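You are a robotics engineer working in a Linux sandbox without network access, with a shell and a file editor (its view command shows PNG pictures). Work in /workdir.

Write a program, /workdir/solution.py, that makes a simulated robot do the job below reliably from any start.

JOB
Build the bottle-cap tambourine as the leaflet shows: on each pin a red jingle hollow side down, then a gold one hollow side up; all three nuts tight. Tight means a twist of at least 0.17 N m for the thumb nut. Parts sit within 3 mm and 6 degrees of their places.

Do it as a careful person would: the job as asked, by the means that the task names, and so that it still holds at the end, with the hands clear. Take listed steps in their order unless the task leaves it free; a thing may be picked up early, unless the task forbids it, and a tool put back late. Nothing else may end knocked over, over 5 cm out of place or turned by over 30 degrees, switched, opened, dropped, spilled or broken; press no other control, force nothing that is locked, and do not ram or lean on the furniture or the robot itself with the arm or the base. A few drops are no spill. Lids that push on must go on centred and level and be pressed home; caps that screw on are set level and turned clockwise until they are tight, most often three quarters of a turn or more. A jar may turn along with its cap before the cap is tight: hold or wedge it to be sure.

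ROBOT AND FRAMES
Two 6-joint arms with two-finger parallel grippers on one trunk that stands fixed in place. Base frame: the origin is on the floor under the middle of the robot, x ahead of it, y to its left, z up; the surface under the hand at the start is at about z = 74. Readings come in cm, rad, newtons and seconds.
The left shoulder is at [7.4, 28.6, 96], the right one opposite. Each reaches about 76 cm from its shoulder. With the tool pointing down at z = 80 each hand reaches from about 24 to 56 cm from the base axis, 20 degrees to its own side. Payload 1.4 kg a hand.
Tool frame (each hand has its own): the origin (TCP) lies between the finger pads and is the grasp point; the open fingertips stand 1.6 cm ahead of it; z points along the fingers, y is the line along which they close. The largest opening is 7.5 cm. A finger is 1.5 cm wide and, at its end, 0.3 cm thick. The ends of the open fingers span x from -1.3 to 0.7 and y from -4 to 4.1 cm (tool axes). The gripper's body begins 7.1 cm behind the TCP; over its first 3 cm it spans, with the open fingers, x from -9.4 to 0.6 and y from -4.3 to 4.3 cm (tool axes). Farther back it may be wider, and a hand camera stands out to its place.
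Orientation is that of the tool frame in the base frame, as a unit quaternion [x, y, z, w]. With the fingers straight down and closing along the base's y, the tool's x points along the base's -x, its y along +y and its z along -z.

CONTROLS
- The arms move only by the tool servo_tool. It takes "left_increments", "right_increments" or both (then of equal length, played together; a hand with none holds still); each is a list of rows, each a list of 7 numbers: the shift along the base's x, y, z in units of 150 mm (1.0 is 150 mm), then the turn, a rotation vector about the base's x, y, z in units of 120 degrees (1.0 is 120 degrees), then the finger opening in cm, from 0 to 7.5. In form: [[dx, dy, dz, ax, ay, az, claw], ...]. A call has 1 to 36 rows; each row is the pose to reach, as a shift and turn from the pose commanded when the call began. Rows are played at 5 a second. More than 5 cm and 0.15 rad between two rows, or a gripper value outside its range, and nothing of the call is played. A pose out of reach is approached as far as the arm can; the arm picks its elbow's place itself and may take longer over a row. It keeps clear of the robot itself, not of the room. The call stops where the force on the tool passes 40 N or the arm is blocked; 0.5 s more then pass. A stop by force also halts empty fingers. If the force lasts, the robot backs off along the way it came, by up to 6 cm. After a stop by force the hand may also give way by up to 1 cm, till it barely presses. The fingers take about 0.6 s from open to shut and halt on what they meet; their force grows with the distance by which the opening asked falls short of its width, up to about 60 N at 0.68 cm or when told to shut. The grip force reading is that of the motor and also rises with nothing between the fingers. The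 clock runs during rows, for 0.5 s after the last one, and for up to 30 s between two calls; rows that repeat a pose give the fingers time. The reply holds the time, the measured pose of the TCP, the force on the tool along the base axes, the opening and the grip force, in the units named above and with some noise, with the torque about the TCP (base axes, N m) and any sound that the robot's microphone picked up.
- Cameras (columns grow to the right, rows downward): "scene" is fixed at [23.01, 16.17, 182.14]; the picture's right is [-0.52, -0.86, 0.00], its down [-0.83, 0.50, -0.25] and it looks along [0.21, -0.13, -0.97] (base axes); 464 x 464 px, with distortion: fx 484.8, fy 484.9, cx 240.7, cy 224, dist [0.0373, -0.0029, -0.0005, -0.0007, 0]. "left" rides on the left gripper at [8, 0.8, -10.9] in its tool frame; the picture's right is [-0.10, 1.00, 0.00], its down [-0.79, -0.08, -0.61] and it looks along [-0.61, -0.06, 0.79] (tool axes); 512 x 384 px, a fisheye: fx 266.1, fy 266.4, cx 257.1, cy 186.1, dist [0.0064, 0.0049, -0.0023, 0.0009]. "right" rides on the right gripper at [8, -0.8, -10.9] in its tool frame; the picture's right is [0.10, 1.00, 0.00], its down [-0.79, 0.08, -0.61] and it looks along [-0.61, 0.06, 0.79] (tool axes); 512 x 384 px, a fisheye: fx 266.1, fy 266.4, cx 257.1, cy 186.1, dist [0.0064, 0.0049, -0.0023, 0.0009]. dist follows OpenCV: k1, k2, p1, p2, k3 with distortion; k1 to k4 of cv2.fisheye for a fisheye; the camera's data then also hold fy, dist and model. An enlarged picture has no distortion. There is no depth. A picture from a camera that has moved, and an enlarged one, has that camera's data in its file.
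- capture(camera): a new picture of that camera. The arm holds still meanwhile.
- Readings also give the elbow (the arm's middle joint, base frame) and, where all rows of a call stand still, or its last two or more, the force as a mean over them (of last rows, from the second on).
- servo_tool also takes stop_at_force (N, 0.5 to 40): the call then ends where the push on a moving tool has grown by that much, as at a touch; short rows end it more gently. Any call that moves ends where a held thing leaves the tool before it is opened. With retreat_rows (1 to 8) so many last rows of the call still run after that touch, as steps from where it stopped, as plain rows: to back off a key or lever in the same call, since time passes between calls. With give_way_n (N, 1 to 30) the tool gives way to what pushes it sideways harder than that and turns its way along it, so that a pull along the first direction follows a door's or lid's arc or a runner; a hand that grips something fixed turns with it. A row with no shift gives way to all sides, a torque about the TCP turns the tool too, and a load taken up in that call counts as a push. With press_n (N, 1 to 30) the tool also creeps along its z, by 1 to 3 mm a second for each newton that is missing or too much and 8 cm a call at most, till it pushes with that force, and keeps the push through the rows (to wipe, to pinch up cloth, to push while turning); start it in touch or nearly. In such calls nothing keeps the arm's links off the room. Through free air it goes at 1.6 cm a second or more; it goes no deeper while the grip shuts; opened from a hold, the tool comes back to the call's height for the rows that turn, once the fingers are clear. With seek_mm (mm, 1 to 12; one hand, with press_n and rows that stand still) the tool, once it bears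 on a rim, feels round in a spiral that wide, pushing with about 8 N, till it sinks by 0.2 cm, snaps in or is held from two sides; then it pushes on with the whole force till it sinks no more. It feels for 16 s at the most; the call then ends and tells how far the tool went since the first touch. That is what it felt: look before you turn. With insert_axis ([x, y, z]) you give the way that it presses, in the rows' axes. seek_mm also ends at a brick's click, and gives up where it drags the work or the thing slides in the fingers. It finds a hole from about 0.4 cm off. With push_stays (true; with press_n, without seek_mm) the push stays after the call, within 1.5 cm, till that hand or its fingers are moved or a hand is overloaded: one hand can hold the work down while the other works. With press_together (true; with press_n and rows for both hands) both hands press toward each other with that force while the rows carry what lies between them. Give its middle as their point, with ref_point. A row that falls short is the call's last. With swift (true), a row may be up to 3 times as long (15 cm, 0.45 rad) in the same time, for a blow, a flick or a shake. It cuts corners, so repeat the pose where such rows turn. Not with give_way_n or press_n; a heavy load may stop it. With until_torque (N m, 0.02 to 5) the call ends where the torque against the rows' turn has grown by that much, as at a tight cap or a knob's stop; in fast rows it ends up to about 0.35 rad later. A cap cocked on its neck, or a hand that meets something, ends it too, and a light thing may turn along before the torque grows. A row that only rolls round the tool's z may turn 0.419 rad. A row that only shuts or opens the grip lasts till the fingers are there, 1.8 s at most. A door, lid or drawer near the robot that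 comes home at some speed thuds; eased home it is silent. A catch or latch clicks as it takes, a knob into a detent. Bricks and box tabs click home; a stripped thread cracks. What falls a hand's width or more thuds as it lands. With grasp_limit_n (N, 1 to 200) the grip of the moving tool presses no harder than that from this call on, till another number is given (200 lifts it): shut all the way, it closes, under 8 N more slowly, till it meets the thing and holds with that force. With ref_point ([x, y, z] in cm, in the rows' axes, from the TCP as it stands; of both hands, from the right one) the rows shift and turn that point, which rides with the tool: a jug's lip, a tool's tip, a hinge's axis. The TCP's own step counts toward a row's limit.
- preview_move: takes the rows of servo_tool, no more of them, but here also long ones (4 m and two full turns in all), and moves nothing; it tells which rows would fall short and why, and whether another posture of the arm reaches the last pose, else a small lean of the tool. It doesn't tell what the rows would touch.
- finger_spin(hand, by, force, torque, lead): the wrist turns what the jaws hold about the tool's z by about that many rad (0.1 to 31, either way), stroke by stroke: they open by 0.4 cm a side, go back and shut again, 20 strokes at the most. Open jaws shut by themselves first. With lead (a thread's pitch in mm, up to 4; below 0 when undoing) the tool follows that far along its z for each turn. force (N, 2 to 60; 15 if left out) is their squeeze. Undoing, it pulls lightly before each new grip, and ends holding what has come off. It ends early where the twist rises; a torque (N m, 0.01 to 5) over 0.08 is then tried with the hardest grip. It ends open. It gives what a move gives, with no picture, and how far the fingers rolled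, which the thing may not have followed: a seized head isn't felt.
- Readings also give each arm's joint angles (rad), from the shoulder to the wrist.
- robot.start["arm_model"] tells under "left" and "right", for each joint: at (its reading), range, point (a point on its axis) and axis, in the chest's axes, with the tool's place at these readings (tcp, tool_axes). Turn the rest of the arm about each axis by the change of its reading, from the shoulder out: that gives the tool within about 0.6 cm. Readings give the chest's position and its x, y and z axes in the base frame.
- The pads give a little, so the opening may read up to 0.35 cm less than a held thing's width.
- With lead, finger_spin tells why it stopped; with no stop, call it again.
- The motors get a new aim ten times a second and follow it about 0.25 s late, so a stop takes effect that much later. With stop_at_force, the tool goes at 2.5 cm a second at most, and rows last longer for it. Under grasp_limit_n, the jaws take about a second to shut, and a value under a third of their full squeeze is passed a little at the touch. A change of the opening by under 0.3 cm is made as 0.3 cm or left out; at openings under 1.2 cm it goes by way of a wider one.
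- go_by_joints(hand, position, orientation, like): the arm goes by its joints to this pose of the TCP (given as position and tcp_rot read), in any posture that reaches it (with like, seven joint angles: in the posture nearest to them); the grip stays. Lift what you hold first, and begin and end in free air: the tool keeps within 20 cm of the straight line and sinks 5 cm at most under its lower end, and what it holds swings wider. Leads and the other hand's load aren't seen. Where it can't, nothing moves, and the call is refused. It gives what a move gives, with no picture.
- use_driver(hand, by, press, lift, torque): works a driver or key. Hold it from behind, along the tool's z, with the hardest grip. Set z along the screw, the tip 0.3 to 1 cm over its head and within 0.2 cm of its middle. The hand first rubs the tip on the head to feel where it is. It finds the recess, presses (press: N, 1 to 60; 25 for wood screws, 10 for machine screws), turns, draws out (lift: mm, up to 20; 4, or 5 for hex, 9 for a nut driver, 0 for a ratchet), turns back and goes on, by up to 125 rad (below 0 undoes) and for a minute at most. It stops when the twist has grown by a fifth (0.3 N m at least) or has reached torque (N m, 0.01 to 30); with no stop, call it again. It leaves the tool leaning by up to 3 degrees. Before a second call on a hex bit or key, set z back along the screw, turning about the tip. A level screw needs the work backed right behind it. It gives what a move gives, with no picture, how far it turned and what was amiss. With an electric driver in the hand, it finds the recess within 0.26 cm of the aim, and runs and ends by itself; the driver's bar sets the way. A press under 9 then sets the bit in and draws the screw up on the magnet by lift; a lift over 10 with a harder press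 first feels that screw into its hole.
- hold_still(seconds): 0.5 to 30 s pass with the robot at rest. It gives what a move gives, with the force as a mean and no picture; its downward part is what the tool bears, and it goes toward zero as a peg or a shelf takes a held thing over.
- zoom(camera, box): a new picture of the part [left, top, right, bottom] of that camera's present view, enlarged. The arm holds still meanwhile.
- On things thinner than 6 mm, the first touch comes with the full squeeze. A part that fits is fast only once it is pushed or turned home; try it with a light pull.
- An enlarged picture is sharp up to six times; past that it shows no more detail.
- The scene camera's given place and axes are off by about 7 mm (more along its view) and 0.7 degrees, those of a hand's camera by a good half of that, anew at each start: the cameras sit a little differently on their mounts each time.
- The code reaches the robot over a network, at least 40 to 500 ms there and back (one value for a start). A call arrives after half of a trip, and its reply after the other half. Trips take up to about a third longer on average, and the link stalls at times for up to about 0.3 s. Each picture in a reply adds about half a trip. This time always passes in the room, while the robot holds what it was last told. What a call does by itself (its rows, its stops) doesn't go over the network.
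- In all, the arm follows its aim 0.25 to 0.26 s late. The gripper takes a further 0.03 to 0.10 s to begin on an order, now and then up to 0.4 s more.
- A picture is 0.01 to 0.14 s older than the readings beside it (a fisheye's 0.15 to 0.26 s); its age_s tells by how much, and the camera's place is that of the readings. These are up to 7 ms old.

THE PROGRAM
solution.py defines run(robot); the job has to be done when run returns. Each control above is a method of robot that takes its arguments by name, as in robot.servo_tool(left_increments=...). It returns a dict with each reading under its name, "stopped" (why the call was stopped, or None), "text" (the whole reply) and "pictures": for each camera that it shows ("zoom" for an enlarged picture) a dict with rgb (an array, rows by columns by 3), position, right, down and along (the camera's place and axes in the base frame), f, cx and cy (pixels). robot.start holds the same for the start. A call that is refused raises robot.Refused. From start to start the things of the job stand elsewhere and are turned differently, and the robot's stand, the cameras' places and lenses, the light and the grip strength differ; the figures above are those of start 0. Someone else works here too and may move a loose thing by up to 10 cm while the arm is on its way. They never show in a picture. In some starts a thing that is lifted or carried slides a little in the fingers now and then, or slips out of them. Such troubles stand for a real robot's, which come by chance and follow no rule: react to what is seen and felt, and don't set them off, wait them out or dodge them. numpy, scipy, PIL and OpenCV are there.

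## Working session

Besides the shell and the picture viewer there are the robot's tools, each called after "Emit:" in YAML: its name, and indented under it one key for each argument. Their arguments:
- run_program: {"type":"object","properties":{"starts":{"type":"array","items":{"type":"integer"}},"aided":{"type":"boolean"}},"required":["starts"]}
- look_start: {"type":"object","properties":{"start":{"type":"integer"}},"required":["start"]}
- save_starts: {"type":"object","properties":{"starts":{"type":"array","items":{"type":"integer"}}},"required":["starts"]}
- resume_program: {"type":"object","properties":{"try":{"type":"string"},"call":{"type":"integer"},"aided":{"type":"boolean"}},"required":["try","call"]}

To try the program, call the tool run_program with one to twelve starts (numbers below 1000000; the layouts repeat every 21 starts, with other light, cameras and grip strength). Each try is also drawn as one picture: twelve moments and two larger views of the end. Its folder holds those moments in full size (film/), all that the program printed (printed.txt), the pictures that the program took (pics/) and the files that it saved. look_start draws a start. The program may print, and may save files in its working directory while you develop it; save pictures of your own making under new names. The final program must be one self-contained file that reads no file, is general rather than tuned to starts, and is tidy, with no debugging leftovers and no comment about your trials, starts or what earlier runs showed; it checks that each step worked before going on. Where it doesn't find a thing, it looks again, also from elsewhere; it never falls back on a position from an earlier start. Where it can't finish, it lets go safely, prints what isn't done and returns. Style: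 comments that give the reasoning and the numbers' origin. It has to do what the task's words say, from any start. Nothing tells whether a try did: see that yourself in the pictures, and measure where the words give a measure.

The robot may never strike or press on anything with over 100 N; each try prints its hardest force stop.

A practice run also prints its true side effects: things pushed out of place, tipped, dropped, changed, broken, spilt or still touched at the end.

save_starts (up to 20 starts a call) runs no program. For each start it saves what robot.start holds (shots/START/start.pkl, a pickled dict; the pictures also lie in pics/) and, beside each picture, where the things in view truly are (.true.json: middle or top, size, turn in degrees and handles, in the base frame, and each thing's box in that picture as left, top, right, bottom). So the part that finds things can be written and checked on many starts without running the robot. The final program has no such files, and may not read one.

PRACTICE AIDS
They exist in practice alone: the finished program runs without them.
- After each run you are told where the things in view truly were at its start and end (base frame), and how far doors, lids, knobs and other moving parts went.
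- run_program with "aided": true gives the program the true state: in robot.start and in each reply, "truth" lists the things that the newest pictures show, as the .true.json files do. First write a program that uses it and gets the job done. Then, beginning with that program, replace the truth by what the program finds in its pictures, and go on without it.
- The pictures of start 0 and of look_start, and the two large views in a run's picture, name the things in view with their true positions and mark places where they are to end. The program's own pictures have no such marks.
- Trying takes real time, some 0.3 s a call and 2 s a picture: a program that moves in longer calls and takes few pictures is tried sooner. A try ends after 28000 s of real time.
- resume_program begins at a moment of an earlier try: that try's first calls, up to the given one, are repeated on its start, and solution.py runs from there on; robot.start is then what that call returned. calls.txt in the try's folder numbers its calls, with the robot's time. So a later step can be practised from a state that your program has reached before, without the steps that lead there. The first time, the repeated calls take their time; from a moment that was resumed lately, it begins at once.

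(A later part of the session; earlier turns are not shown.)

```bash
cd /workdir && cat src/10_base.py src/20_vision.py
```

```text
"""Builds the bottle-cap tambourine: five red and five gold jingles, three beads, the teal hoop, three nuts.

The holes leave about 1 mm of play, while the arms' readings are off by several. So the arms are first
calibrated on the two hoops, and each part is then aimed by one hand camera that sees both the part in
the fingers and its post. All places come from fitting the kit's shapes to the edges in the pictures.
Each step checks its result; after any trouble the hands are cleared and the table is searched anew.

Lengths are in cm and angles in rad; a pose is a 4 x 4 matrix, in the base frame unless said otherwise.
"""
from contextlib import suppress
from functools import cache, cached_property, partial
from itertools import islice, product

import cv2
import numpy as np
from scipy import ndimage
from scipy.optimize import least_squares
from scipy.spatial.transform import Rotation

TABLE = 74.0
UP = np.array([0.0, 0.0, 1.0])

# The kit's measures (cm). Eight posts stand 45 degrees apart; counted from a bolt they are:
BOLTS, PINS = (0, 3, 6), (1, 2, 4, 5, 7)
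HOOP_OUTER, HOOP_INNER, HOOP_THICK, POST_RING = 10.0, 6.6, 0.9, 8.3
BOLT_HIGH, BOLT_RADIUS, PIN_HIGH, PIN_RADIUS = 4.4, 0.28, 2.7, 0.17
HOOP_TOP, TRAY_TOP, STAND_TOP = TABLE + HOOP_THICK, TABLE + 1.2, TABLE + 1.5
FINGERTIP = 1.6         # from the TCP to the ends of the fingers


class Trouble(Exception):
    """A step that could not be done."""


class Stopped(Trouble):
    """A move that ended early."""


# ---------------------------------------------------------------- geometry

def turn(vector):
    return cv2.Rodrigues(np.asarray(vector, float))[0]


def turn_of(R):
    return Rotation.from_matrix(R).as_rotvec()


def pose(R, p):
    T = np.eye(4)
    T[:3, :3], T[:3, 3] = R, p
    return T


def flat_pose(p, yaw=0.0):
    return pose(turn([0, 0, yaw]), p)


def shifted(T, by):
    return pose(T[:3, :3], T[:3, 3] + by)


def raised(T, by):
    return shifted(T, by * UP)


def at_height(T, z):
    return raised(T, z - T[2, 3])


def inverse(T):
    return pose(T[:3, :3].T, -T[:3, :3].T @ T[:3, 3])


def apply(T, points):
    return np.asarray(points, float) @ T[:3, :3].T + T[:3, 3]


def squared_up(R):
    u, _, vt = np.linalg.svd(R)
    return u @ vt


def gap(A, B):
    """Shift and turn that lead from pose B to pose A."""
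    return np.r_[A[:3, 3] - B[:3, 3], turn_of(A[:3, :3] @ B[:3, :3].T)]


def between(A, B, share):
    d = gap(B, A) * share
    return pose(turn(d[3:]) @ A[:3, :3], A[:3, 3] + d[:3])


def yaw_of(T):
    return np.arctan2(T[1, 0], T[0, 0])


def heading(angle):
    return np.array([np.cos(angle), np.sin(angle), 0.0])


def wrapped(angle, period=2 * np.pi):
    return (angle + period / 2) % period - period / 2


def apart(a, b):
    """Distance on the table."""
    return np.hypot(a[0] - b[0], a[1] - b[1])


def hand_axes(yaw, lean=0.0):
    """Fingers down, closing level; the hand camera looks toward yaw and the fingertips lean that way."""
    return turn([0, 0, yaw]) @ turn([0, -lean, 0]) @ np.diag([-1.0, 1.0, -1.0])


def camera_pose(picture):
    axes = np.array([picture["right"], picture["down"], picture["along"]], float).T
    return pose(squared_up(axes), picture["position"])


# ---------------------------------------------------------------- pictures

def ramp(x, low, high):
    return np.clip((x - low) / (high - low), 0, 1)


def sample(image, uv):
    """Values at pixel positions (any shape, last axis u, v); NaN outside the picture."""
    uv = np.asarray(uv, np.float32)
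    flat = np.atleast_3d(uv) if uv.ndim == 3 else uv.reshape(1, -1, 2)
    values = cv2.remap(image, flat[..., 0], flat[..., 1], cv2.INTER_LINEAR,
                       borderMode=cv2.BORDER_CONSTANT, borderValue=(np.nan,) * 4)
    return values.reshape(uv.shape[:-1] + image.shape[2:])


class View:
    """A hand camera's picture, with the joint angles it was taken at."""

    def __init__(self, arm, picture):
        self.arm, self.q, self.rgb = arm, arm.q.copy(), picture["rgb"]
        self.focal = np.array([picture["f"], picture.get("fy", picture["f"])])
        self.middle = np.array([picture["cx"], picture["cy"]])
        self.fisheye = np.array(picture["dist"][:4]) if picture.get("model") == "fisheye" else None
        self.layers = {}

    @property
    def pose(self):
        return self.arm.pose_at(self.q) @ self.arm.mount

    def bend(self, angle):
        return angle * (1 + np.polyval(np.r_[self.fisheye[::-1], 0], angle * angle))

    def pixels(self, points):
        """Pixels of points given in the camera's frame."""
        xy, z = points[..., :2], points[..., 2:]
        if self.fisheye is None:
            return xy / np.maximum(z, 1e-3) * self.focal + self.middle
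        r = np.linalg.norm(xy, axis=-1, keepdims=True) + 1e-9
        return xy / r * self.bend(np.minimum(np.arctan2(r, z), 1.6)) * self.focal + self.middle

    def project(self, points):
        return self.pixels(apply(inverse(self.pose), points))

    def rays(self, uv):
        """Directions, in the camera's frame, of pixels."""
        xy = (np.asarray(uv, float) - self.middle) / self.focal
        r = np.linalg.norm(xy, axis=-1, keepdims=True) + 1e-9
        if self.fisheye is None:
            angle = np.arctan(r)
        else:
            angles = np.linspace(0, 1.6, 200)
            angle = np.interp(r, self.bend(angles), angles)
        return np.concatenate([xy / r * np.sin(angle), np.cos(angle)], -1)

    def on_level(self, uv, z):
        """Where pixels lie on the level plane at height z."""
        T = self.pose
        rays = self.rays(uv) @ T[:3, :3].T
        return T[:3, 3] + rays * (z - T[2, 3]) / np.minimum(rays[..., 2:], -0.05)

    def layer(self, name):
        """Colour layers; the table is (1, 1, 1), which takes out the camera's cast and gain."""
        if name not in self.layers:
            self.layers[name] = LAYERS[name](self.layer, self).astype(np.float32)
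        return self.layers[name]


# warm is (R - B) / sum and rosy (R - G) / sum. Pale wood lies near (0.12, 0.05), brass and gold at
# (0.33, 0.10), the beads at (0.20, 0.13), the red jingles at (0.45, 0.45) and teal at (-0.2, -0.2).
LAYERS = {
    "colour": lambda get, view: view.rgb / view.arm.grey,
    "light": lambda get, view: get("colour").mean(2),
    "bright": lambda get, view: 1.5 * np.log(get("light") + 0.05),
    "contrast": lambda get, view: get("colour") @ np.array([[1, 0.7, 0.12], [0, -0.7, 0.12], [-1, 0, 0.12]]),
    "warm": lambda get, view: get("colour") @ [1, 0, -1] / (3 * get("light") + 0.15),
    "rosy": lambda get, view: get("colour") @ [1, -1, 0] / (3 * get("light") + 0.15),
    "hue": lambda get, view: get("rosy") / np.maximum(get("warm"), 0.03),
    "plain": lambda get, view: ramp(np.hypot(get("warm"), get("rosy")), 0.08, 0.025),
    "table": lambda get, view: ramp(np.hypot(get("warm"), get("rosy")), 0.045, 0.025) * ramp(get("light"), 0.3, 0.4),
    "wood": lambda get, view: ramp(get("warm"), 0.02, 0.08) * ramp(get("rosy"), 0.2, 0.14),
    "teal": lambda get, view: ramp(get("rosy"), -0.04, -0.12) * ramp(get("warm") - get("rosy"), -0.14, -0.08),
    "not teal": lambda get, view: 1 - get("teal"),
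    "red": lambda get, view: ramp(get("rosy"), 0.12, 0.25) * ramp(get("hue"), 0.7, 0.85),
    "gold": lambda get, view: ramp(get("warm") - 1.2 * get("rosy"), 0.07, 0.16),
    "brown": lambda get, view: ramp(get("rosy"), 0.025, 0.08) * ramp(get("hue"), 0.42, 0.56) * ramp(get("rosy"), 0.3, 0.22),
}


def table_grey(views):
    """The commonest near-grey colour where the views look at the middle of the work area."""
    x, y = np.meshgrid(np.arange(38, 62.0), np.arange(-40, 40.0))
    points = np.stack([x, y, np.full_like(x, TABLE)], -1)
    rgb = np.vstack([sample(v.rgb.astype(np.float32), v.project(points)).reshape(-1, 3) for v in views])
    rgb = rgb[np.nan_to_num(rgb.mean(1)) > 80]
    tint = rgb @ np.array([[1, 1], [0, -1], [-1, 0]]) / rgb.sum(1, keepdims=True)
    counts = np.histogram2d(*tint.T, bins=41, range=[[-0.082, 0.082]] * 2)[0]
    peak = np.unravel_index(ndimage.gaussian_filter(counts, 1).argmax(), counts.shape)
    return np.median(rgb[np.abs(tint - (np.array(peak) - 20) * 0.004).max(1) < 0.012], axis=0)


# ---------------------------------------------------------------- shapes
# A shape maps the camera's place, in the thing's own frame, to sets of edge points:
# (points, tangents, outward directions, the layer that falls off going outward).

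def circle(radius, z, count):
    angles = (np.arange(count) + 0.5) * 2 * np.pi / count
    out = np.c_[np.cos(angles), np.sin(angles), np.zeros(count)]
    return out * radius + z * UP, np.cross(UP, out), out


def ring_edges(eye, colour):
    """Outline of a hoop whose top is at z = 0, and the brink above each side that the camera sees."""
    edges = []
    for radius, sign in ((HOOP_OUTER, 1), (HOOP_INNER, -1)):
        top, along, out = circle(radius, 0, 140)
        facing = sign * ((eye - top) * out).sum(1) / np.linalg.norm(eye - top, axis=1)
        edges.append((top - np.outer(facing > 0, UP * HOOP_THICK), along, sign * out, colour))
        edges.append((top[facing > 0.2], along[facing > 0.2], sign * out[facing > 0.2], "bright"))
    return edges


def rod_edges(eye, feet, radius, low, high, colour):
    """Both flanks of upright rods."""
    axis = np.array([foot + z * UP for foot in feet for z in np.arange(low, high, 0.15)]).reshape(-1, 3)
    toward = (eye - axis) * [1, 1, 0]
    level = np.maximum(np.linalg.norm(toward, axis=1, keepdims=True), radius * 1.01)
    toward, sine = toward / level, radius / level
    flanks = [sine * toward + s * np.sqrt(1 - sine ** 2) * np.cross(UP, toward) for s in (1, -1)]
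    return [(axis + radius * out, np.tile(UP, (len(axis), 1)), out, colour) for out in flanks]


def turned_edges(eye, profile, colour, at=np.zeros(3), count=72):
    """Outline of a convex body of revolution: in each direction, the circle that stands out farthest."""
    eye = eye - at
    sight = -eye / np.linalg.norm(eye)
    across = np.cross(sight, [0.01, 0.02, 1])
    across /= np.linalg.norm(across)
    ways = circle(1, 0, count)[2][:, :2] @ np.array([across, np.cross(sight, across)])
    rims = np.vstack([circle(r, z, 180)[0] for r, z in profile])
    best = rims[(((rims - eye) / ((rims - eye) @ sight)[:, None]) @ ways.T).argmax(0)]
    return [(best + at, np.cross(sight, ways), ways, colour)]


def hole_edges(radius, z, colour=None, at=np.zeros(3), count=24):
    """A deep hole is dark; through one in thin metal, something other than its colour shows."""
    rim, along, out = circle(radius, z, count)
    return [(rim + at, along, -out, colour or "bright")]


def post_at(k):
    return POST_RING * heading(k * np.pi / 4)


def post_high(k):
    return PIN_HIGH if k in PINS else BOLT_HIGH


def bolt_end_edges(eye):
    """The end of a bolt, its tip at z = 0, against the teal hoop."""
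    (points, along, out, layer), = turned_edges(eye, [(0.19, 0), (0.29, -0.1)], "not teal", count=32)
    upper = out[:, 2] > 0
    return [(points[upper], along[upper], out[upper], layer)] + rod_edges(eye, [np.zeros(3)], 0.29, -1.1, -0.1, layer)


def teal_edges(eye, holes=True):
    return ring_edges(eye, "teal") + [edge for k in range(8 * holes) for edge in hole_edges(0.375, 0, "any", post_at(k), 16)]


# ---------------------------------------------------------------- fitting shapes to pictures

def seek_edges(view, uv, normals, reach, layer, fine):
    """Along each normal, the offset (px) at which the layer falls off, and its weight.

    A fine search takes the steepest change of colour there, which blur and shading don't shift.
    """
    step = max(0.5, reach / 16)
    blur = max(1.6, reach / 12 / step)
    skip = int(round(1.5 * blur)) + 1
    s = np.arange(-int(reach / step) - skip - 1, int(reach / step) + skip + 2) * step
    lines = uv[:, None] + s[:, None] * normals[:, None]
    beside = normals[:, None, ::-1] * [1.2, -1.2]
    colour, value = (sum(sample(view.layer(name), lines + k * beside) for k in (-1, 0, 1)) / 3
                     for name in ("contrast", "light" if layer == "any" else layer))
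    signal = colour if fine else 0.2 * value[..., None]
    slope = np.linalg.norm(ndimage.gaussian_filter1d(signal, blur, axis=1, order=1), axis=2) * blur
    fall = np.full_like(value, 0.5) if layer == "any" else np.roll(value, skip, 1) - np.roll(value, -skip, 1)
    peak = (slope >= np.roll(slope, 1, 1)) & (slope >= np.roll(slope, -1, 1)) & (np.abs(s) <= reach)
    quality = np.nan_to_num(ramp(slope, 0.002, 0.012) * ramp(fall, 0.1, 0.5)) * peak
    score = quality * np.nan_to_num(np.sqrt(slope) * np.minimum(fall, 1)) * np.exp(-(s / reach) ** 2)
    rows, best = np.arange(len(uv)), np.clip(score.argmax(1), 1, len(s) - 2)
    a, b, c = (np.nan_to_num(slope[rows, best + k]) for k in (-1, 0, 1))
    offset = s[best] + 0.5 * step * np.clip((a - c) / np.minimum(a - 2 * b + c, -1e-9), -1, 1)
    return offset, quality[rows, best]


class Fit:
    """A shape's pose in a camera's frame, drawn onto the edges of the picture.

    slack is how far (cm, rad; the thing's own axes) the first guess may be off, and reach how far (cm)
    edges are sought at first. The search narrows from there to about two pixels. Other views may join in.
    """

    def __init__(self, view, shape, guess, slack, reach, rough=0.0, others=()):
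        self.view, M, moved = view, guess, np.zeros(6)
        links = [(view, np.eye(4))] + [(other, inverse(other.pose) @ view.pose) for other in others]
        scale = view.focal[0] / np.linalg.norm(guess[:3, 3])
        finest = max(2.0, rough * scale)
        reaches = [max(reach * scale, finest)] * 2
        while reaches[-1] > finest:
            reaches.append(max(reaches[-1] * 0.65, finest))
        prior = np.diag(1 / np.array(slack, float) ** 2)
        for reach in reaches + [finest]:
            fine = reach <= max(5, 1.6 * finest)
            rows = [row for each, link in links for row in self.measure(each, shape, link @ M, reach, fine)]
            A, offset, quality = (np.concatenate(part) for part in zip(*rows))
            noise, x = max(reach / 3, 0.8), np.zeros(6)
            for share in (1.2, 0.9, 0.7, 0.55, 0.5, 0.5):
                w = quality * np.clip(1 - ((offset - A @ x) / (share * reach)) ** 2, 0, 1) ** 2
                self.certainty = A.T @ (A * w[:, None]) / noise ** 2
                x = np.linalg.solve(self.certainty + prior, A.T @ (w * offset) / noise ** 2 - prior @ moved)
            M, moved = M @ pose(turn(x[3:]), x[:3]), moved + x
        self.local = M
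        self.share = np.sum(w > 0.3) / max(len(w), 30)      # found, of the edge points that lie in the picture
        self.match = w.sum() / max(len(w), 30)

    @staticmethod
    def measure(view, shape, M, reach, fine):
        """For each set of edge points: how a change of pose would move them, their offsets and their weights."""
        for points, along, out, layer in shape(inverse(M)[:3, 3]):
            if not len(points) or (layer in ("bright", "any") and not fine):
                continue
            C = apply(M, points)
            uv = view.pixels(C)
            J = np.stack([(view.pixels(C + e * 1e-3) - uv) * 1e3 for e in M[:3, :3].T], -1)
            normals = np.einsum("nij,nj->ni", J, along)[:, ::-1] * [1, -1]
            normals /= np.linalg.norm(normals, axis=1, keepdims=True) + 1e-9
            normals *= np.sign(np.einsum("nij,nj,ni->n", J, out, normals))[:, None]
            slopes = np.einsum("ni,nij->nj", normals, J)
            offset, quality = seek_edges(view, uv, normals, reach, layer, fine)
            inside = np.all((uv > 4) & (uv < np.array(view.rgb.shape[1::-1]) - 5), axis=1)
            yield [part[inside] for part in (np.c_[slopes, np.cross(points, slopes)], offset, quality)]

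    @property
    def pose(self):
        return self.view.pose @ self.local


def fit_at(view, shape, T, slack, reach, rough=0.0, others=()):
    """Fit from a guess given in the base frame."""
    return Fit(view, shape, inverse(view.pose) @ T, slack, reach, rough, others)


# ---------------------------------------------------------------- finding things

GRID = 0.5      # cm a cell in maps of the table
GRID_X, GRID_Y = np.meshgrid(np.arange(10, 95, GRID), np.arange(-80, 80, GRID), indexing="ij")


def from_above(view, image, z):
    """An image of this view laid out on the plane at height z; 0 where the picture doesn't show it."""
    return np.nan_to_num(sample(image, view.project(np.stack([GRID_X, GRID_Y, np.full_like(GRID_X, z)], -1))))


def spot_ring(view, colour, z):
    """Best place for a hoop of this colour, and the share of a perfect match that it has."""
    r = np.hypot(*np.meshgrid(*[np.arange(-12, 12.1, GRID)] * 2))
    band = (r > HOOP_INNER) & (r < HOOP_OUTER)
    rims = ((r > HOOP_INNER - 2.5) & (r < HOOP_INNER - 0.5), (r > HOOP_OUTER + 0.5) & (r < HOOP_OUTER + 2))
    layout = from_above(view, view.layer(colour), z)
    on, inside, outside = (cv2.filter2D(layout, -1, (m / m.sum()).astype(np.float32)) for m in (band, *rims))
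    score = on - np.maximum(inside, outside)
    best = np.unravel_index(score.argmax(), score.shape)
    return np.array([GRID_X[best], GRID_Y[best], z]), score[best]


def spot_yaw(fits, capped):
    """The hoop's turn. Pins are brass and bolts colourless; on the teal hoop only the bolts or their nuts stand out."""
    angles = np.radians(np.arange(360))
    brass, steel = np.zeros(360), np.zeros(360)
    for fit in fits:
        M = fit.local @ flat_pose([0, 0, 0], -yaw_of(fit.pose))

        def along(layer, low, high, aside):
            rods = [[POST_RING * heading(a) + z * UP for z in np.linspace(low, high, 7)] for a in angles]
            values = np.nan_to_num(sample(fit.view.layer(layer), fit.view.pixels(apply(M, rods)))).mean(1)
            return np.maximum(values - np.maximum(np.roll(values, aside), np.roll(values, -aside)), 0)

        if capped:
            steel += along("not teal", 0.4, 1.2, 14)
        else:
            brass += along("gold", 0.3, 2.4, 4)
            steel += along("plain", 0.2, 1.0, 4)
    pin = ndimage.gaussian_filter1d(brass - steel, 1, mode="wrap")
    score = sum(np.roll(pin, -45 * k) for k in PINS) - sum(np.roll(pin, -45 * k) for k in BOLTS)
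    return angles[score.argmax()]


def spot_holes(view, M):
    """The turn (mod 45 degrees) of the teal hoop's eight holes: there the colour differs from that nearby."""
    points = circle(POST_RING, 0, 720)[0]
    colour = sample(view.layer("contrast"), view.pixels(apply(M, points)))
    odd = np.linalg.norm(colour - ndimage.median_filter(np.nan_to_num(colour), (41, 1), mode="wrap"), axis=1)
    odd = ndimage.uniform_filter1d(np.minimum(np.nan_to_num(odd), 0.06), 9, mode="wrap")      # a hole spans 5 degrees
    return np.radians((odd.reshape(8, 90).sum(0).argmax() + 0.5) / 2)


def scan_turn(view, M, rods, span):
    """The turn of a hoop (pose M in the camera's frame) at which most of its rods have an edge on both flanks.

    Bare steel mirrors what is around it, so only the edges' direction and spacing are used, not their sign.
    Returns the turn and how far it stands out from the best one elsewhere.
    """
    colour = view.layer("contrast")
    across, down = (ndimage.gaussian_filter(colour, (1.1, 1.1, 0), order=order) for order in ((0, 1, 0), (1, 0, 0)))
    turns = np.arange(-span, span, 0.002)
    score = np.zeros(len(turns))
    eye = inverse(M)[:3, 3]
    for k, radius, low, high in rods:
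        feet = POST_RING * np.array([heading(k * np.pi / 4 + a) for a in turns])
        aside = np.cross(UP, eye - feet)
        aside *= radius / np.linalg.norm(aside, axis=1, keepdims=True)
        heights = np.arange(low, high, 0.08)[:, None] * UP
        sides = [view.pixels(apply(M, (feet + s * aside)[:, None] + heights)) for s in (1, -1)]
        normal = sides[0] - sides[1]
        normal /= np.linalg.norm(normal, axis=2, keepdims=True)
        strengths = []
        for uv in sides:
            du, dv = (np.nan_to_num(sample(slope, uv)) for slope in (across, down))
            crossing, along = du * normal[..., :1] + dv * normal[..., 1:], du * normal[..., 1:] - dv * normal[..., :1]
            crossing, along = (np.linalg.norm(ndimage.uniform_filter1d(g, 5, axis=1), axis=2) for g in (crossing, along))
            strength = np.maximum(crossing - 1.5 * along, 0)
            strengths.append(strength / (strength + 0.012))
        shown = np.linalg.norm(np.diff(sides[0], axis=1), axis=2).mean() / 20       # long in the picture counts more
        score += shown * (strengths[0] * strengths[1]).sum(1)
    best = score.argmax()
    return turns[best], score[best] - np.max(score[np.abs(turns - turns[best]) > 0.02], initial=0)


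class Kind:
    """A small part: the circles (radius, height) of its outline and of its hole, and the height at which it waits.

    pads is the height at which it is taken, and how far the fingertips reach below that.
    steady is a tilt from which it falls upright: 0.2 to 0.4 rad less than that at which it balances on its rim.
    mouth is the height at which a post enters its hole.
    """

    def __init__(self, name, colour, profile, hole, rest, pads, steady, mouth=0.0):
        self.name, self.colour, self.profile, self.hole = name, colour, profile, hole
        self.rest, self.pads, self.steady, self.mouth = rest, pads, steady, mouth
        self.radius, self.high = np.max(profile, axis=0)
        self.middle = self.high / 2 * UP
        self.rims = np.vstack([circle(r, z, 12)[0] for r, z in profile])
        self.jingle = rest > TABLE
        self.rough = 0.17 if self.jingle else 0.07      # teeth and corners stand out of the outline

    def edges(self, eye):
        edges = turned_edges(eye, self.profile, self.colour) + hole_edges(*self.hole, self.colour if self.jingle else None)
        return edges if self.jingle else edges + rod_edges(eye, [np.zeros(3)], self.radius, 0.15, self.high, self.colour)

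    def pinched_edges(self, eye):
        """Without the flanks: they sink into the pads, which would make the part seem smaller, and so farther."""
        aside = np.cross(UP, eye) / np.linalg.norm(eye[:2])
        points, along, out, layer = turned_edges(eye, self.profile, self.colour)[0]
        shown = np.abs(out @ aside) < 0.8
        return [(points[shown], along[shown], out[shown], layer), self.edges(eye)[1]]

    def tumbled_edges(self, eye):
        """From any side. A jingle's hole, 0.6 cm off the plane of its teeth, tells which side is hollow."""
        if self.jingle:
            hole = hole_edges(*self.hole, "any", count=18) if abs(eye[2]) > 0.45 * np.linalg.norm(eye) else []
            return turned_edges(eye, self.profile, self.colour, count=36) + hole
        # A cylinder's rim is part of the outline where just one of the two faces that meet there is in view.
        edges = rod_edges(eye, [np.zeros(3)], self.radius, 0.15, self.high, self.colour)
        for z, end in ((0, -UP), (self.high, UP)):
            rim, along, out = circle(self.radius, z, 48)
            facing = (eye - z * UP) @ end / np.linalg.norm(eye)
            shown = (((eye - rim) * out).sum(1) > 0) != (facing > 0)
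            edges.append((rim[shown], along[shown], out[shown] + end, self.colour))
            if facing > 0.5:
                edges += hole_edges(self.hole[0], z, count=12)
        return edges

    def grip(self, place, yaw, lean):
        """The hand's pose with its pads on a part that stands at place."""
        R = hand_axes(yaw, lean)
        corner = 0.5 * max(0, np.sin(lean)) * (place[2] < HOOP_TOP)     # on the table, only the lower corner gets down
        below = min(self.pads[1], place[2] + self.pads[0] + 0.15 - TABLE)
        return pose(R, place + self.pads[0] * UP - R @ [corner, 0, FINGERTIP - below])

    def astray(self, place):
        """A part that is known to stand on its peg or on the table is listed at just that height."""
        return place[2] not in (TABLE, self.rest)


RED = Kind("red jingle", "red", [(1.57, 0), (1.41, 0.46), (1.275, 0.61)], (0.305, 0.59), 76.2, (0.1, 0.7), 1.12, 0.56)
GOLD = Kind("gold jingle", "gold", [(1.275, 0), (1.41, 0.15), (1.57, 0.61)], (0.305, 0.03), 76.7, (0.5, 0.65), 1.55)
BEAD = Kind("bead", "brown", [(1.0, 0), (1.0, 2.2)], (0.36, 2.2), TABLE, (1.3, 0.8), 0.53)
NUT = Kind("nut", "gold", [(1.236, 0), (1.236, 0.9)], (0.325, 0.9), TABLE, (0.55, 0.42), 0.8)


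def spot_parts(view, kind, z):
    """Patches of a kind's colour and size, if it lay at height z: (place, share of colourless ground around it)."""
    mask = (ndimage.gaussian_filter(view.layer(kind.colour), 0.6) > 0.5).astype(np.uint8)
    labels, _ = ndimage.label(ndimage.binary_fill_holes(mask) if view.fisheye is None else mask)
    eye, found = view.pose[:3, 3], []
    for label, box in enumerate(ndimage.find_objects(labels), 1):
        if min(box[0].start, box[1].start) < 2 or box[0].stop > mask.shape[0] - 2 or box[1].stop > mask.shape[1] - 2:
            continue
        uv = np.argwhere(labels[box] == label)[:, ::-1] + [box[1].start, box[0].start]
        if len(uv) < 12:
            continue
        place = np.r_[view.on_level(uv.mean(0), z + kind.high / 2)[:2], z]
        outline = view.project(place + turned_edges(eye - place, kind.profile, kind.colour, count=24)[0][0])
        model = cv2.convexHull(outline.astype(np.float32))
        area, middle = cv2.contourArea(model), outline.mean(0)
        some = uv[::len(uv) // 40 + 1]
        within = np.mean([cv2.pointPolygonTest(model, (float(u), float(v)), True) > -1.5 for u, v in some])
        if not (0.5 < len(uv) / max(area, 1) < 1.6 and within > 0.75):
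            continue
        around = middle + (outline - middle) * (1.3 + 2 / np.sqrt(area / np.pi))
        found.append((place, np.nan_to_num(sample(view.layer("plain"), around)).mean()))
    return found


def stray_votes(views, kind, known):
    """For each height and cell, how many views show a patch of a kind's colour and size there that no known thing explains.

    A known thing is an upright cylinder: (foot, radius, height). Returns the heights and the votes.
    """
    r = np.hypot(*np.meshgrid(*[np.arange(-3.5, 3.6, GRID)] * 2)) - kind.radius
    inside, around = r < -0.2, (r > 0.7) & (r < 1.7)
    kernel = (inside / inside.sum() - around / around.sum()).astype(np.float32)
    heights = TABLE + np.arange(0.3, 5, 0.5)
    votes = np.zeros((len(heights), *GRID_X.shape), np.float32)
    for view in views:
        image = view.layer(kind.colour).copy()
        for foot, radius, high in known:
            uv = view.project(foot + np.vstack([circle(radius + 0.3, z, 12)[0] for z in (-0.4, high + 0.4)]))
            if np.abs(uv).max() < 3000:     # else it is beside or behind a zoom's field
                cv2.fillConvexPoly(image, cv2.convexHull(uv.round().astype(np.int32)), 0)
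        votes += [from_above(view, image, z) for z in heights]
    return heights, np.array([cv2.filter2D(level, -1, kernel) for level in votes])
```

```bash
cd /workdir && cat src/30_arm.py src/35_calibration.py src/38_room.py
```

```text
# ---------------------------------------------------------------- arms

JOINTS = [0, 1, 3, 4, 5, 6]     # the third entry of the readings is no joint
# Every exact move ends with the joints turning this way, so friction and backlash always sit on the
# same side. Joints 2 to 4 turn as they do when the hand sinks; 1 and 5 push the fingertips to
# opposite sides, as do 3 and 4, so a small correction in any direction needs no reversal.
FORWARD = np.array([1.0, 1.0, 1.0, -1.0, 1.0, 1.0])
RUN_UP = np.array([0.016, 0.022, 0.020, 0.016, 0.016, 0.016])   # rad; twice the backlash and more
FRICTION = np.array([0.007, 0.022, 0.013, 0.013, 0.012, 0.012])  # rad that a joint trails; refined on the way


class Arm:
    """One arm. All poses taken and given are true ones: the readings with the calibration applied."""

    def __init__(self, robot, name):
        start = robot.start
        model = start["arm_model"][name]
        chest = np.array(start["chest axes"]).T
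        origin = np.array(start["chest position"])
        self.robot, self.name, self.other = robot, name, None
        self.side = 1 if name == "left" else -1
        self.q0 = np.array(model["at"])[JOINTS]
        self.limits = np.array(model["range"])[JOINTS].T
        self.points = np.array(model["point"])[JOINTS] @ chest.T + origin
        self.axes = np.array(model["axis"])[JOINTS] @ chest.T
        self.axes /= np.linalg.norm(self.axes, axis=1)[:, None]
        self.tool0 = pose(squared_up(chest @ np.array(model["tool_axes"]).T), chest @ model["tcp"] + origin)
        self.base = self.points[0]
        self.roll_sense = np.sign(self.axes[5, 2])
        self.given_mount = inverse(self.tool0) @ camera_pose(start["pictures"][name])
        self.mount = self.given_mount.copy()
        self.errors = np.zeros(10)
        self.forward = FORWARD * [1, 1, 1, 1, -self.side, 1]
        self.trail = np.array([FRICTION, FRICTION])     # when turning down, when turning up
        self.sense = np.zeros(6)
        self.q = self.q0.copy()
        self.command = self.tool0.copy()
        self.lost = False
        self.opening = 7.5
        self.take(start)
        self.lens = View(self, start["pictures"][name])

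    # -- kinematics

    def chain(self, q):
        """Tool pose and Jacobian at joint angles q."""
        R, p = np.eye(3), np.zeros(3)
        points, axes = np.zeros((6, 3)), np.zeros((6, 3))
        for i in range(6):
            points[i], axes[i] = R @ self.points[i] + p, R @ self.axes[i]
            R = R @ turn(self.axes[i] * (q[i] - self.q0[i]))
            p = points[i] - R @ self.points[i]
        T = pose(R, p) @ self.tool0
        return T, np.vstack([np.cross(axes, T[:3, 3] - points).T, axes.T])

    def solve(self, T, q):
        """Joint angles for a tool pose, and by how much they miss it (cm; 1 rad counts as 20)."""
        weights = np.array([1, 1, 1, 20, 20, 20.0])
        for _ in range(50):
            at, J = self.chain(q)
            miss = gap(T, at) * weights
            if np.abs(miss).max() < 3e-4:
                break
            J = J * weights[:, None]
            step = np.linalg.solve(J.T @ J + 0.02 * np.eye(6), J.T @ miss)
            q = np.clip(q + step * min(1, 0.3 / np.abs(step).max()), *self.limits)
        return q, np.abs(miss).max()

    def misreading(self, q):
        """True minus read joint angles: an offset each, and sag in step with the weight's lever."""
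        levers = [np.sin(q[1]), np.sin(q[1] + q[2]), np.sin(q[1] + q[2] + q[3]), np.cos(q[4])]
        return self.errors[:6] + np.r_[0, self.errors[6:] * levers, 0]

    def pose_at(self, q):
        return self.chain(q + self.misreading(q))[0]

    def joints_for(self, T):
        """Read joint angles that put the tool truly at T; None where the arm has no room to work there."""
        bearing = self.bearing(T[:3, 3])
        roll = wrapped(np.arctan2(-T[0, 1], T[1, 1]) - bearing)
        true, miss = self.solve(T, np.array([-self.side * bearing, 0.6, 1.4, 1.0, 1.57, self.roll_sense * roll]))
        q = true - self.misreading(true - self.misreading(true))
        # The margins leave room for run-up and friction lead; the elbow must not lock straight.
        roomy = np.all(q > self.limits[0] + [0.05, 0.05, 0.25, 0.05, 0.05, 0.05]) and np.all(q < self.limits[1] - 0.05)
        return q if miss < 0.02 and roomy else None

    def bend(self, *poses):
        """The least bend of the elbow (rad) at these poses; 0 if the arm does not get to one of them."""
        least = np.pi
        for T in poses:
            q = self.joints_for(T)
            if q is None:
                return 0.0
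            least = min(least, q[2])
        return least

    def bearing(self, point):
        return np.arctan2(point[1] - self.base[1], point[0] - self.base[0])

    @property
    def pose(self):
        return self.pose_at(self.q)

    # -- motion

    def take(self, reply):
        """Keep the readings. Joints (0.1 degree steps) and pose (0.1 mm, 1 mrad) are merged by their precision."""
        self.reply = reply
        n = self.name
        self.width = reply[n + "_width"]
        self.read = pose(Rotation.from_quat(reply[n + "_tcp_rot"]).as_matrix(), reply[n + "_position"])
        q = np.radians(np.round(np.degrees(reply[n + "_joint angles"]), 1))[JOINTS]
        at, J = self.chain(q)
        weights = 1 / np.array([0.01, 0.01, 0.01, 0.001, 0.001, 0.001])
        J = J * weights[:, None]
        self.q = q + np.linalg.solve(J.T @ J + np.eye(6) / 0.0005 ** 2, J.T @ (gap(self.read, at) * weights))

    def rows(self, poses):
        scale = [15.0] * 3 + [np.radians(120)] * 3
        return {self.name + "_increments": [[*map(float, gap(T, self.command) / scale), float(self.opening)] for T in poses]}

    def send(self, aims, **options):
        """Play commanded poses, cut into rows and calls that servo_tool accepts. Any stop is trouble."""
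        poses, last = [], self.command
        for T in aims:
            d = gap(T, last) / (3 if options.get("swift") else 1)
            parts = int(max(np.linalg.norm(d[:3]) / 4.8, np.linalg.norm(d[3:]) / 0.145)) + 1
            poses += [between(last, T, (k + 1) / parts) for k in range(parts)]
            last = T
        for first in range(0, len(poses), 36):
            batch = poses[first:first + 36]
            reply = self.robot.servo_tool(**self.rows(batch), **options)
            self.take(reply)
            self.command = batch[-1]
            if reply["stopped"] or "out of reach" in reply["text"]:
                log("   ARM", reply["stopped"], [line for line in reply["text"].split("\n") if "out of reach" in line])
                for arm in (self, self.other) if reply["stopped"] else ():      # a stop sets the commands of both anew
                    arm.take(reply)
                    arm.command, arm.lost = arm.read, True
                self.lost = True
                raise Stopped(reply["stopped"] or "the %s arm fell short" % self.name)

    def regain_track(self):
        """After a stop the commanded pose is unknown. go_by_joints takes an absolute one; it needs free air."""
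        if self.lost:
            T = self.read
            self.take(self.robot.go_by_joints(hand=self.name, position=T[:3, 3].tolist(),
                                              orientation=Rotation.from_matrix(T[:3, :3]).as_quat().tolist(),
                                              like=list(self.reply[self.name + "_joint angles"])))
            self.command, self.sense, self.lost = T, np.zeros(6), False

    def rise(self, z, pace=2.0):
        """Straight up to height z at least; where the command is unknown, by steps from wherever it is."""
        if not self.lost and self.pose[2, 3] < z - 0.5:
            self.move(at_height(self.pose, z), pace=pace, free=False)
        for _ in range(3):
            if self.lost and self.pose[2, 3] < z - 1:
                with suppress(Stopped):
                    self.send([raised(self.command, z - self.pose[2, 3])])
        self.regain_track()

    def has_room(self, *poses):
        """Whether the robot would go through these poses without meeting itself."""
        joints = [self.joints_for(T) for T in poses]
        if any(q is None for q in joints):
            return False
        text = self.robot.preview_move(**self.rows([self.chain(q)[0] for q in joints]))["text"]
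        return "short" not in text

    @staticmethod
    def load(q):
        """The shoulder's friction grows with the weight's lever."""
        return np.array([1, 0.6 + 0.6 * np.sin(q[1]), 1, 1, 1, 1])

    def lead(self, q):
        """How far each command has to be ahead of its joint; a resting joint's lies midway, so it can't creep."""
        down, up = self.trail * self.load(q)
        return (up - down) / 2 + self.sense * (up + down) / 2

    def follow(self, path, rest=0, free=True, **options):
        """Run through joint angles, each joint's command leading by what its friction makes it trail.

        After rest rows the leads are taken back, so that nothing creeps on while a picture is taken.
        """
        aims, last, run, self.sense = [], self.q, np.zeros(6), np.zeros(6)
        for q in path:
            moving = np.abs(q - last) > 0.003
            sense = np.where(moving, np.sign(q - last), self.sense)
            run = np.where(sense == self.sense, run, 0) + np.abs(q - last) * moving
            self.sense, last = sense, np.where(moving, q, last)
            aims.append(self.chain(q + self.lead(q))[0])
        sense = self.sense
        if rest:
            self.sense = np.zeros(6)
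            aims += aims[-1:] * rest + [self.chain(path[-1] + self.lead(path[-1]))[0]]
        self.send(aims, **options)
        if free and rest and not self.lost:
            short = np.clip((path[-1] - self.q) * sense, -0.012, 0.012) * (run > 0.012)
            self.trail[(sense > 0).astype(int), range(6)] += 0.25 * short

    def relax(self):
        """Bring the command back to where the arm is, so that it doesn't spring when the fingers open."""
        self.follow([self.q], free=False)

    def path_through(self, poses, pace, q=None):
        """Joint angles along straight lines, at pace cm a row, eased at both ends."""
        q = self.q if q is None else q
        corners = [self.pose_at(q), *poses]
        lengths = [max(np.linalg.norm(d[:3]), 30 * np.linalg.norm(d[3:]), 1e-3)
                   for d in (gap(b, a) for a, b in zip(corners, corners[1:]))]
        marks = np.r_[0, np.cumsum(lengths)]
        rows = int(np.ceil(marks[-1] / pace * 1.2)) + 1
        s = np.arange(1, rows + 1) / rows
        path = []
        for at in marks[-1] * (0.4 * s + 0.6 * s * s * (3 - 2 * s)):
            leg = min(np.searchsorted(marks, at) - 1, len(lengths) - 1)
            T = between(corners[leg], corners[leg + 1], (at - marks[leg]) / lengths[leg])
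            true = self.solve(T, q + self.misreading(q))[0]
            q = true - self.misreading(true - self.misreading(q))
            q = np.clip(q, self.limits[0] + [0.03, 0.03, 0.2, 0.03, 0.03, 0.03], self.limits[1] - 0.03)
            path.append(q)
        return path

    def move(self, *poses, pace=3.5, rest=0, free=True):
        self.follow(self.path_through(poses, pace), rest, free)

    def run_in(self, goal, joints=1):
        """The end of an exact move: the chosen joints come to their goal turning forward."""
        return [goal - joints * self.forward * RUN_UP * (1 - share) for share in (0, 0, 0.35, 0.65, 0.85, 1)]

    def arrive(self, *poses, pace=3.5):
        """Move through poses and come to rest at the last one."""
        goal = self.joints_for(poses[-1])
        if goal is None:
            raise Trouble("the %s arm cannot reach %s" % (self.name, np.round(poses[-1][:3, 3], 1)))
        end = self.run_in(goal)
        self.follow(self.path_through([*poses[:-1], self.pose_at(end[0])], pace) + end[1:], rest=2)

    def come_down(self, T, height):
        """Stop that high over T and sink straight onto it; the slanting run-in of arrive would brush a part."""
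        self.arrive(raised(T, height), pace=1.5)
        for _ in range(2):
            self.move(T, pace=0.6, rest=2, free=False)
            miss = gap(self.pose, T)[:3]
            log("   grip off", miss)
            if np.linalg.norm(miss) < 0.2:
                break
        if np.linalg.norm(miss) > 0.8:
            raise Trouble("the %s fingers meet something on their way down" % self.name)

    def way_to(self, T, z):
        """Poses that lead to T over height z. The joints' halfway pose makes the wrist roll the way it can."""
        above = at_height(T, max(z, T[2, 3]))
        goal = self.joints_for(above)
        if goal is None:
            raise Trouble("the %s arm cannot reach %s" % (self.name, np.round(T[:3, 3], 1)))
        start, middle = self.pose, self.pose_at((self.q + goal) / 2)
        if apart(start[:3, 3], T[:3, 3]) < 3 and abs(self.q[5] - goal[5]) < 0.3:
            return [at_height(T, max(start[2, 3], T[2, 3])), T]
        return [at_height(P, max(z, P[2, 3])) for P in (start, middle)] + [above, T]

    # The last centimetre onto a post is made by the shoulder alone. With several joints turning, each
    # sticks and slips in its own time and the hand wobbles by 1 to 3 mm; one joint's arc is always the same.

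    def sunk(self, q, point, z):
        """Joint angles after the shoulder has brought a point of the tool's frame to height z."""
        for _ in range(2):
            step = np.eye(6)[1] * 0.01
            here, there = (apply(self.pose_at(a), point)[2] for a in (q, q + step))
            q = q + step * (z - here) / (there - here)
        return q

    def landing(self, q, points, targets):
        """By how much (level, cm) the shoulder's arc would bring each point beside its target."""
        return np.array([(apply(self.pose_at(self.sunk(q, p, t[2])), p) - t)[:2] for p, t in zip(points, targets)])

    def aim(self, points, targets, within):
        """Trim the wrist till the points would land on their targets; the finest joints that can do it are used.

        The wrist's pitch comes to rest about 0.7 mm off its goal, at random, so strokes are repeated till one hits.
        """
        def height():
            return (apply(self.pose, points) - targets)[:, 2].mean()

        floor = height() / 2
        for stroke in range(12):
            miss = self.landing(self.q, points, targets)
            if height() < floor:        # the other joints creep a little with each stroke
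                return False
            if np.linalg.norm(miss, axis=1).max() < within * (1 + stroke / 12):
                return True
            effects = np.array([(self.landing(self.q + 0.01 * e, points, targets) - miss).ravel() * 100
                                for e in np.eye(6)[3:]]).T
            for joints in ([2], [1], [0], [1, 2], [0, 2], [0, 1], [0, 1, 2]):
                step = np.zeros(3)
                step[joints] = np.linalg.lstsq(effects[:, joints], -miss.ravel(), rcond=None)[0]
                left = np.linalg.norm(miss + (effects @ step).reshape(-1, 2), axis=1).max()
                if left < 0.7 * within and np.abs(step).max() < 0.07:
                    break
            step = np.r_[0, 0, 0, step]
            if np.abs(step).max() > 0.07:
                return False
            self.follow(self.run_in(self.q + step, step != 0), rest=2)
        return False

    def sink(self, point, z, then):
        """The shoulder lowers a point to height z, and the whole arm goes on to the pose then."""
        low = self.sunk(self.q, point, z)
        arc = list(np.linspace(self.q, low, int(abs(low[1] - self.q[1]) / 0.008) + 3)[1:])
        self.follow(arc + [low] + self.path_through([then], 0.4, low), rest=1, free=False)

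    def fingers(self, opening, **options):
        self.opening = opening
        self.send([self.command], **options)

    def grip(self, force, width):
        """Shut the fingers on a thing that wide; the pads give by up to 0.35 cm."""
        self.fingers(0, grasp_limit_n=force)
        log("   width", self.width, self.reply[self.name + "_grip_force"])
        if not width - 0.45 < self.width < width + 0.12:
            raise Trouble("the %s fingers shut at %.1f cm instead of %.1f" % (self.name, self.width, width))

    # -- sight

    def capture(self):
        return View(self, self.robot.capture(camera=self.name)["pictures"][self.name])

    def zoom(self, middle, half):
        """Enlarge the square around a pixel, kept inside the picture."""
        u, v = np.clip(middle, half, np.array(self.lens.rgb.shape[1::-1]) - half)
        box = [int(round(x)) for x in (u - half, v - half, u + half, v + half)]
        return View(self, self.robot.zoom(camera=self.name, box=box)["pictures"]["zoom"])

    def zoom_on(self, point, half):
        return self.zoom(self.lens.pixels(apply(inverse(self.pose @ self.mount), point)), half)


# ---------------------------------------------------------------- calibration

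TIP_X, TIP_Z, TIP_SPAN = 0.61, 1.27, 7.83     # the open fingertips' ends as the camera sees them (tool frame)


def find_fingertips(views):
    """The point between the open fingertips in the camera's frame, from equal zooms of different backgrounds."""
    view, given = views[0], views[0].arm.given_mount
    bright = np.max([v.layer("light") for v in views], axis=0)      # only the fingers stay dark in all
    rays = []
    for side in (1, -1):
        x, y = np.meshgrid(np.arange(-2.5, 2, 0.01), np.arange(-1.6, 1.6, 0.01), indexing="ij")
        patch = apply(inverse(given), np.stack([x + TIP_X, y + side * TIP_SPAN / 2, np.full_like(x, TIP_Z)], -1))
        light = np.nan_to_num(sample(bright, view.pixels(patch)), nan=1)
        level = (np.percentile(light, 4) + np.percentile(light[x > 0], 40)) / 2
        labels = ndimage.label(light < level)[0]
        finger = labels == np.bincount(labels[:60][labels[:60] > 0], minlength=2).argmax()
        end = finger & (x > x[finger].max() - 0.15)
        rays.append(patch[end].mean(0) / np.linalg.norm(patch[end].mean(0)))
    across = TIP_SPAN * given[1, :3]
    lengths = np.linalg.lstsq(np.c_[rays[0], -rays[1]], across, rcond=None)[0]
    return (rays[0] * lengths[0] + rays[1] * lengths[1]) / 2


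def calibrate(arms, sightings):
    """Find each arm's joint errors and camera tilt such that all sightings of each hoop agree and lie level.

    sightings maps the height of a hoop's top to its fits. Returns each fit's misfit in standard deviations.
    """
    spread = np.r_[[0.03] * 6, [0.008] * 4, [0.003] * 3]     # rad: offsets of a few degrees, sag, camera tilt
    usual = np.r_[[0] * 6, 0.012, 0, 0.01, 0.01, [0] * 3]     # the weight bends the arm down
    fits = [(z, fit) for z, group in sightings.items() for fit in group]
    roots = []
    for _, fit in fits:
        eye = inverse(fit.local)[:3, 3]
        doubt = np.linalg.inv(fit.certainty + np.eye(6)) * 4 + np.diag(np.r_[[0.06] * 3, [0.002] * 3] ** 2)    # backlash
        doubt[:3, :3] += np.outer(eye, eye) * (eye @ eye) * (0.06 / fit.view.focal[0]) ** 2     # range, from the size
        roots.append(np.linalg.cholesky(np.linalg.inv(doubt)).T)
    levels = [z for z, group in sightings.items() if group]

    def misfits(x):
        for arm, own in zip(arms, x[:26].reshape(2, 13) * spread + usual):
            R = turn(own[10:]) @ arm.given_mount[:3, :3]
            arm.errors, arm.mount = own[:10], pose(R, [TIP_X, 0, TIP_Z] - R @ arm.fingertips)
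        centres = dict(zip(levels, x[26:].reshape(-1, 2)))
        return np.array([root @ gap(inverse(flat_pose([*centres[z], z], yaw_of(fit.pose))) @ fit.pose, np.eye(4))
                         for (z, fit), root in zip(fits, roots)])

    def cost(x):
        m = misfits(x)
        soft = (1 + (m * m).sum(1, keepdims=True) / 25) ** -0.35     # a wrong fit mustn't spoil the rest
        return np.r_[(m * soft).ravel(), x[:26]]

    start = np.r_[np.zeros(26), *[np.median([f.pose[:2, 3] for f in sightings[z]], axis=0) for z in levels]]
    return np.linalg.norm(misfits(least_squares(cost, start, xtol=1e-4, ftol=1e-4).x), axis=1)


# ---------------------------------------------------------------- room for the hand

CARRY = 83.0        # TCP height at which a held part clears the bolts by a finger's breadth


@cache
def hand_points(opening):
    """Points on the hand's outside (tool frame). The fingers are plates that flare away from the camera."""
    points = [[x, y, -7.1] for x in np.linspace(-9.4, 0.6, 8) for y in np.linspace(-4.3, 4.3, 7)]
    points += [[x, y, z] for x, z in ((8, -10.7), (9.6, -12.4)) for y in (-2, 0, 2)]
    for z in np.linspace(FINGERTIP, -5, 10):
        far, thick = (np.interp(z, [-5, -4, -2.5, 0, FINGERTIP], values)
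                      for values in ([-9.4, -7, -4.8, -2.7, -1.3], [2.2, 1.8, 1.3, 0.7, 0.3]))
        for x in np.arange(0.7, far - 0.1, -0.5):
            points += [[x, side * (opening / 2 + y), z] for side in (1, -1) for y in (0, thick / 2, thick)]
    return np.array(points)


WRIST = np.array([[*(6.5 * heading(a))[:2], z] for z in (-18, -26) for a in np.arange(8) * np.pi / 4])


def overhang(T):
    """How far the back of the fingers, the body or the camera hangs below the TCP."""
    points = hand_points(0)
    return -(points[points[:, 2] < -2] @ T[2, :3]).min()


def carry_height(T):
    return CARRY + max(0, overhang(T) - FINGERTIP)


def off_table(T):
    return at_height(T, max(T[2, 3], TABLE + 0.8 + overhang(T)))


def near_trunk(T):
    """Whether a hand at T comes so far back that the arm may meet the robot itself."""
    return apply(T, hand_points(0))[:, 0].min() < 22


def ring_discs(centre, top):
    """Obstacles are upright discs: x, y, radius, height of the top."""
    return [[*(centre + POST_RING * heading(a))[:2], 1.7, top] for a in np.arange(0, 2 * np.pi, 0.15)]


def clearance(points, discs):
    """The least distance of any point from any disc, sideways or upward."""
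    discs = np.reshape(discs, (-1, 4))
    sideways = np.linalg.norm(points[:, None, :2] - discs[:, :2], axis=2) - discs[:, 2]
    return np.maximum(sideways, points[:, 2:] - discs[:, 3]).min(initial=np.inf)
```

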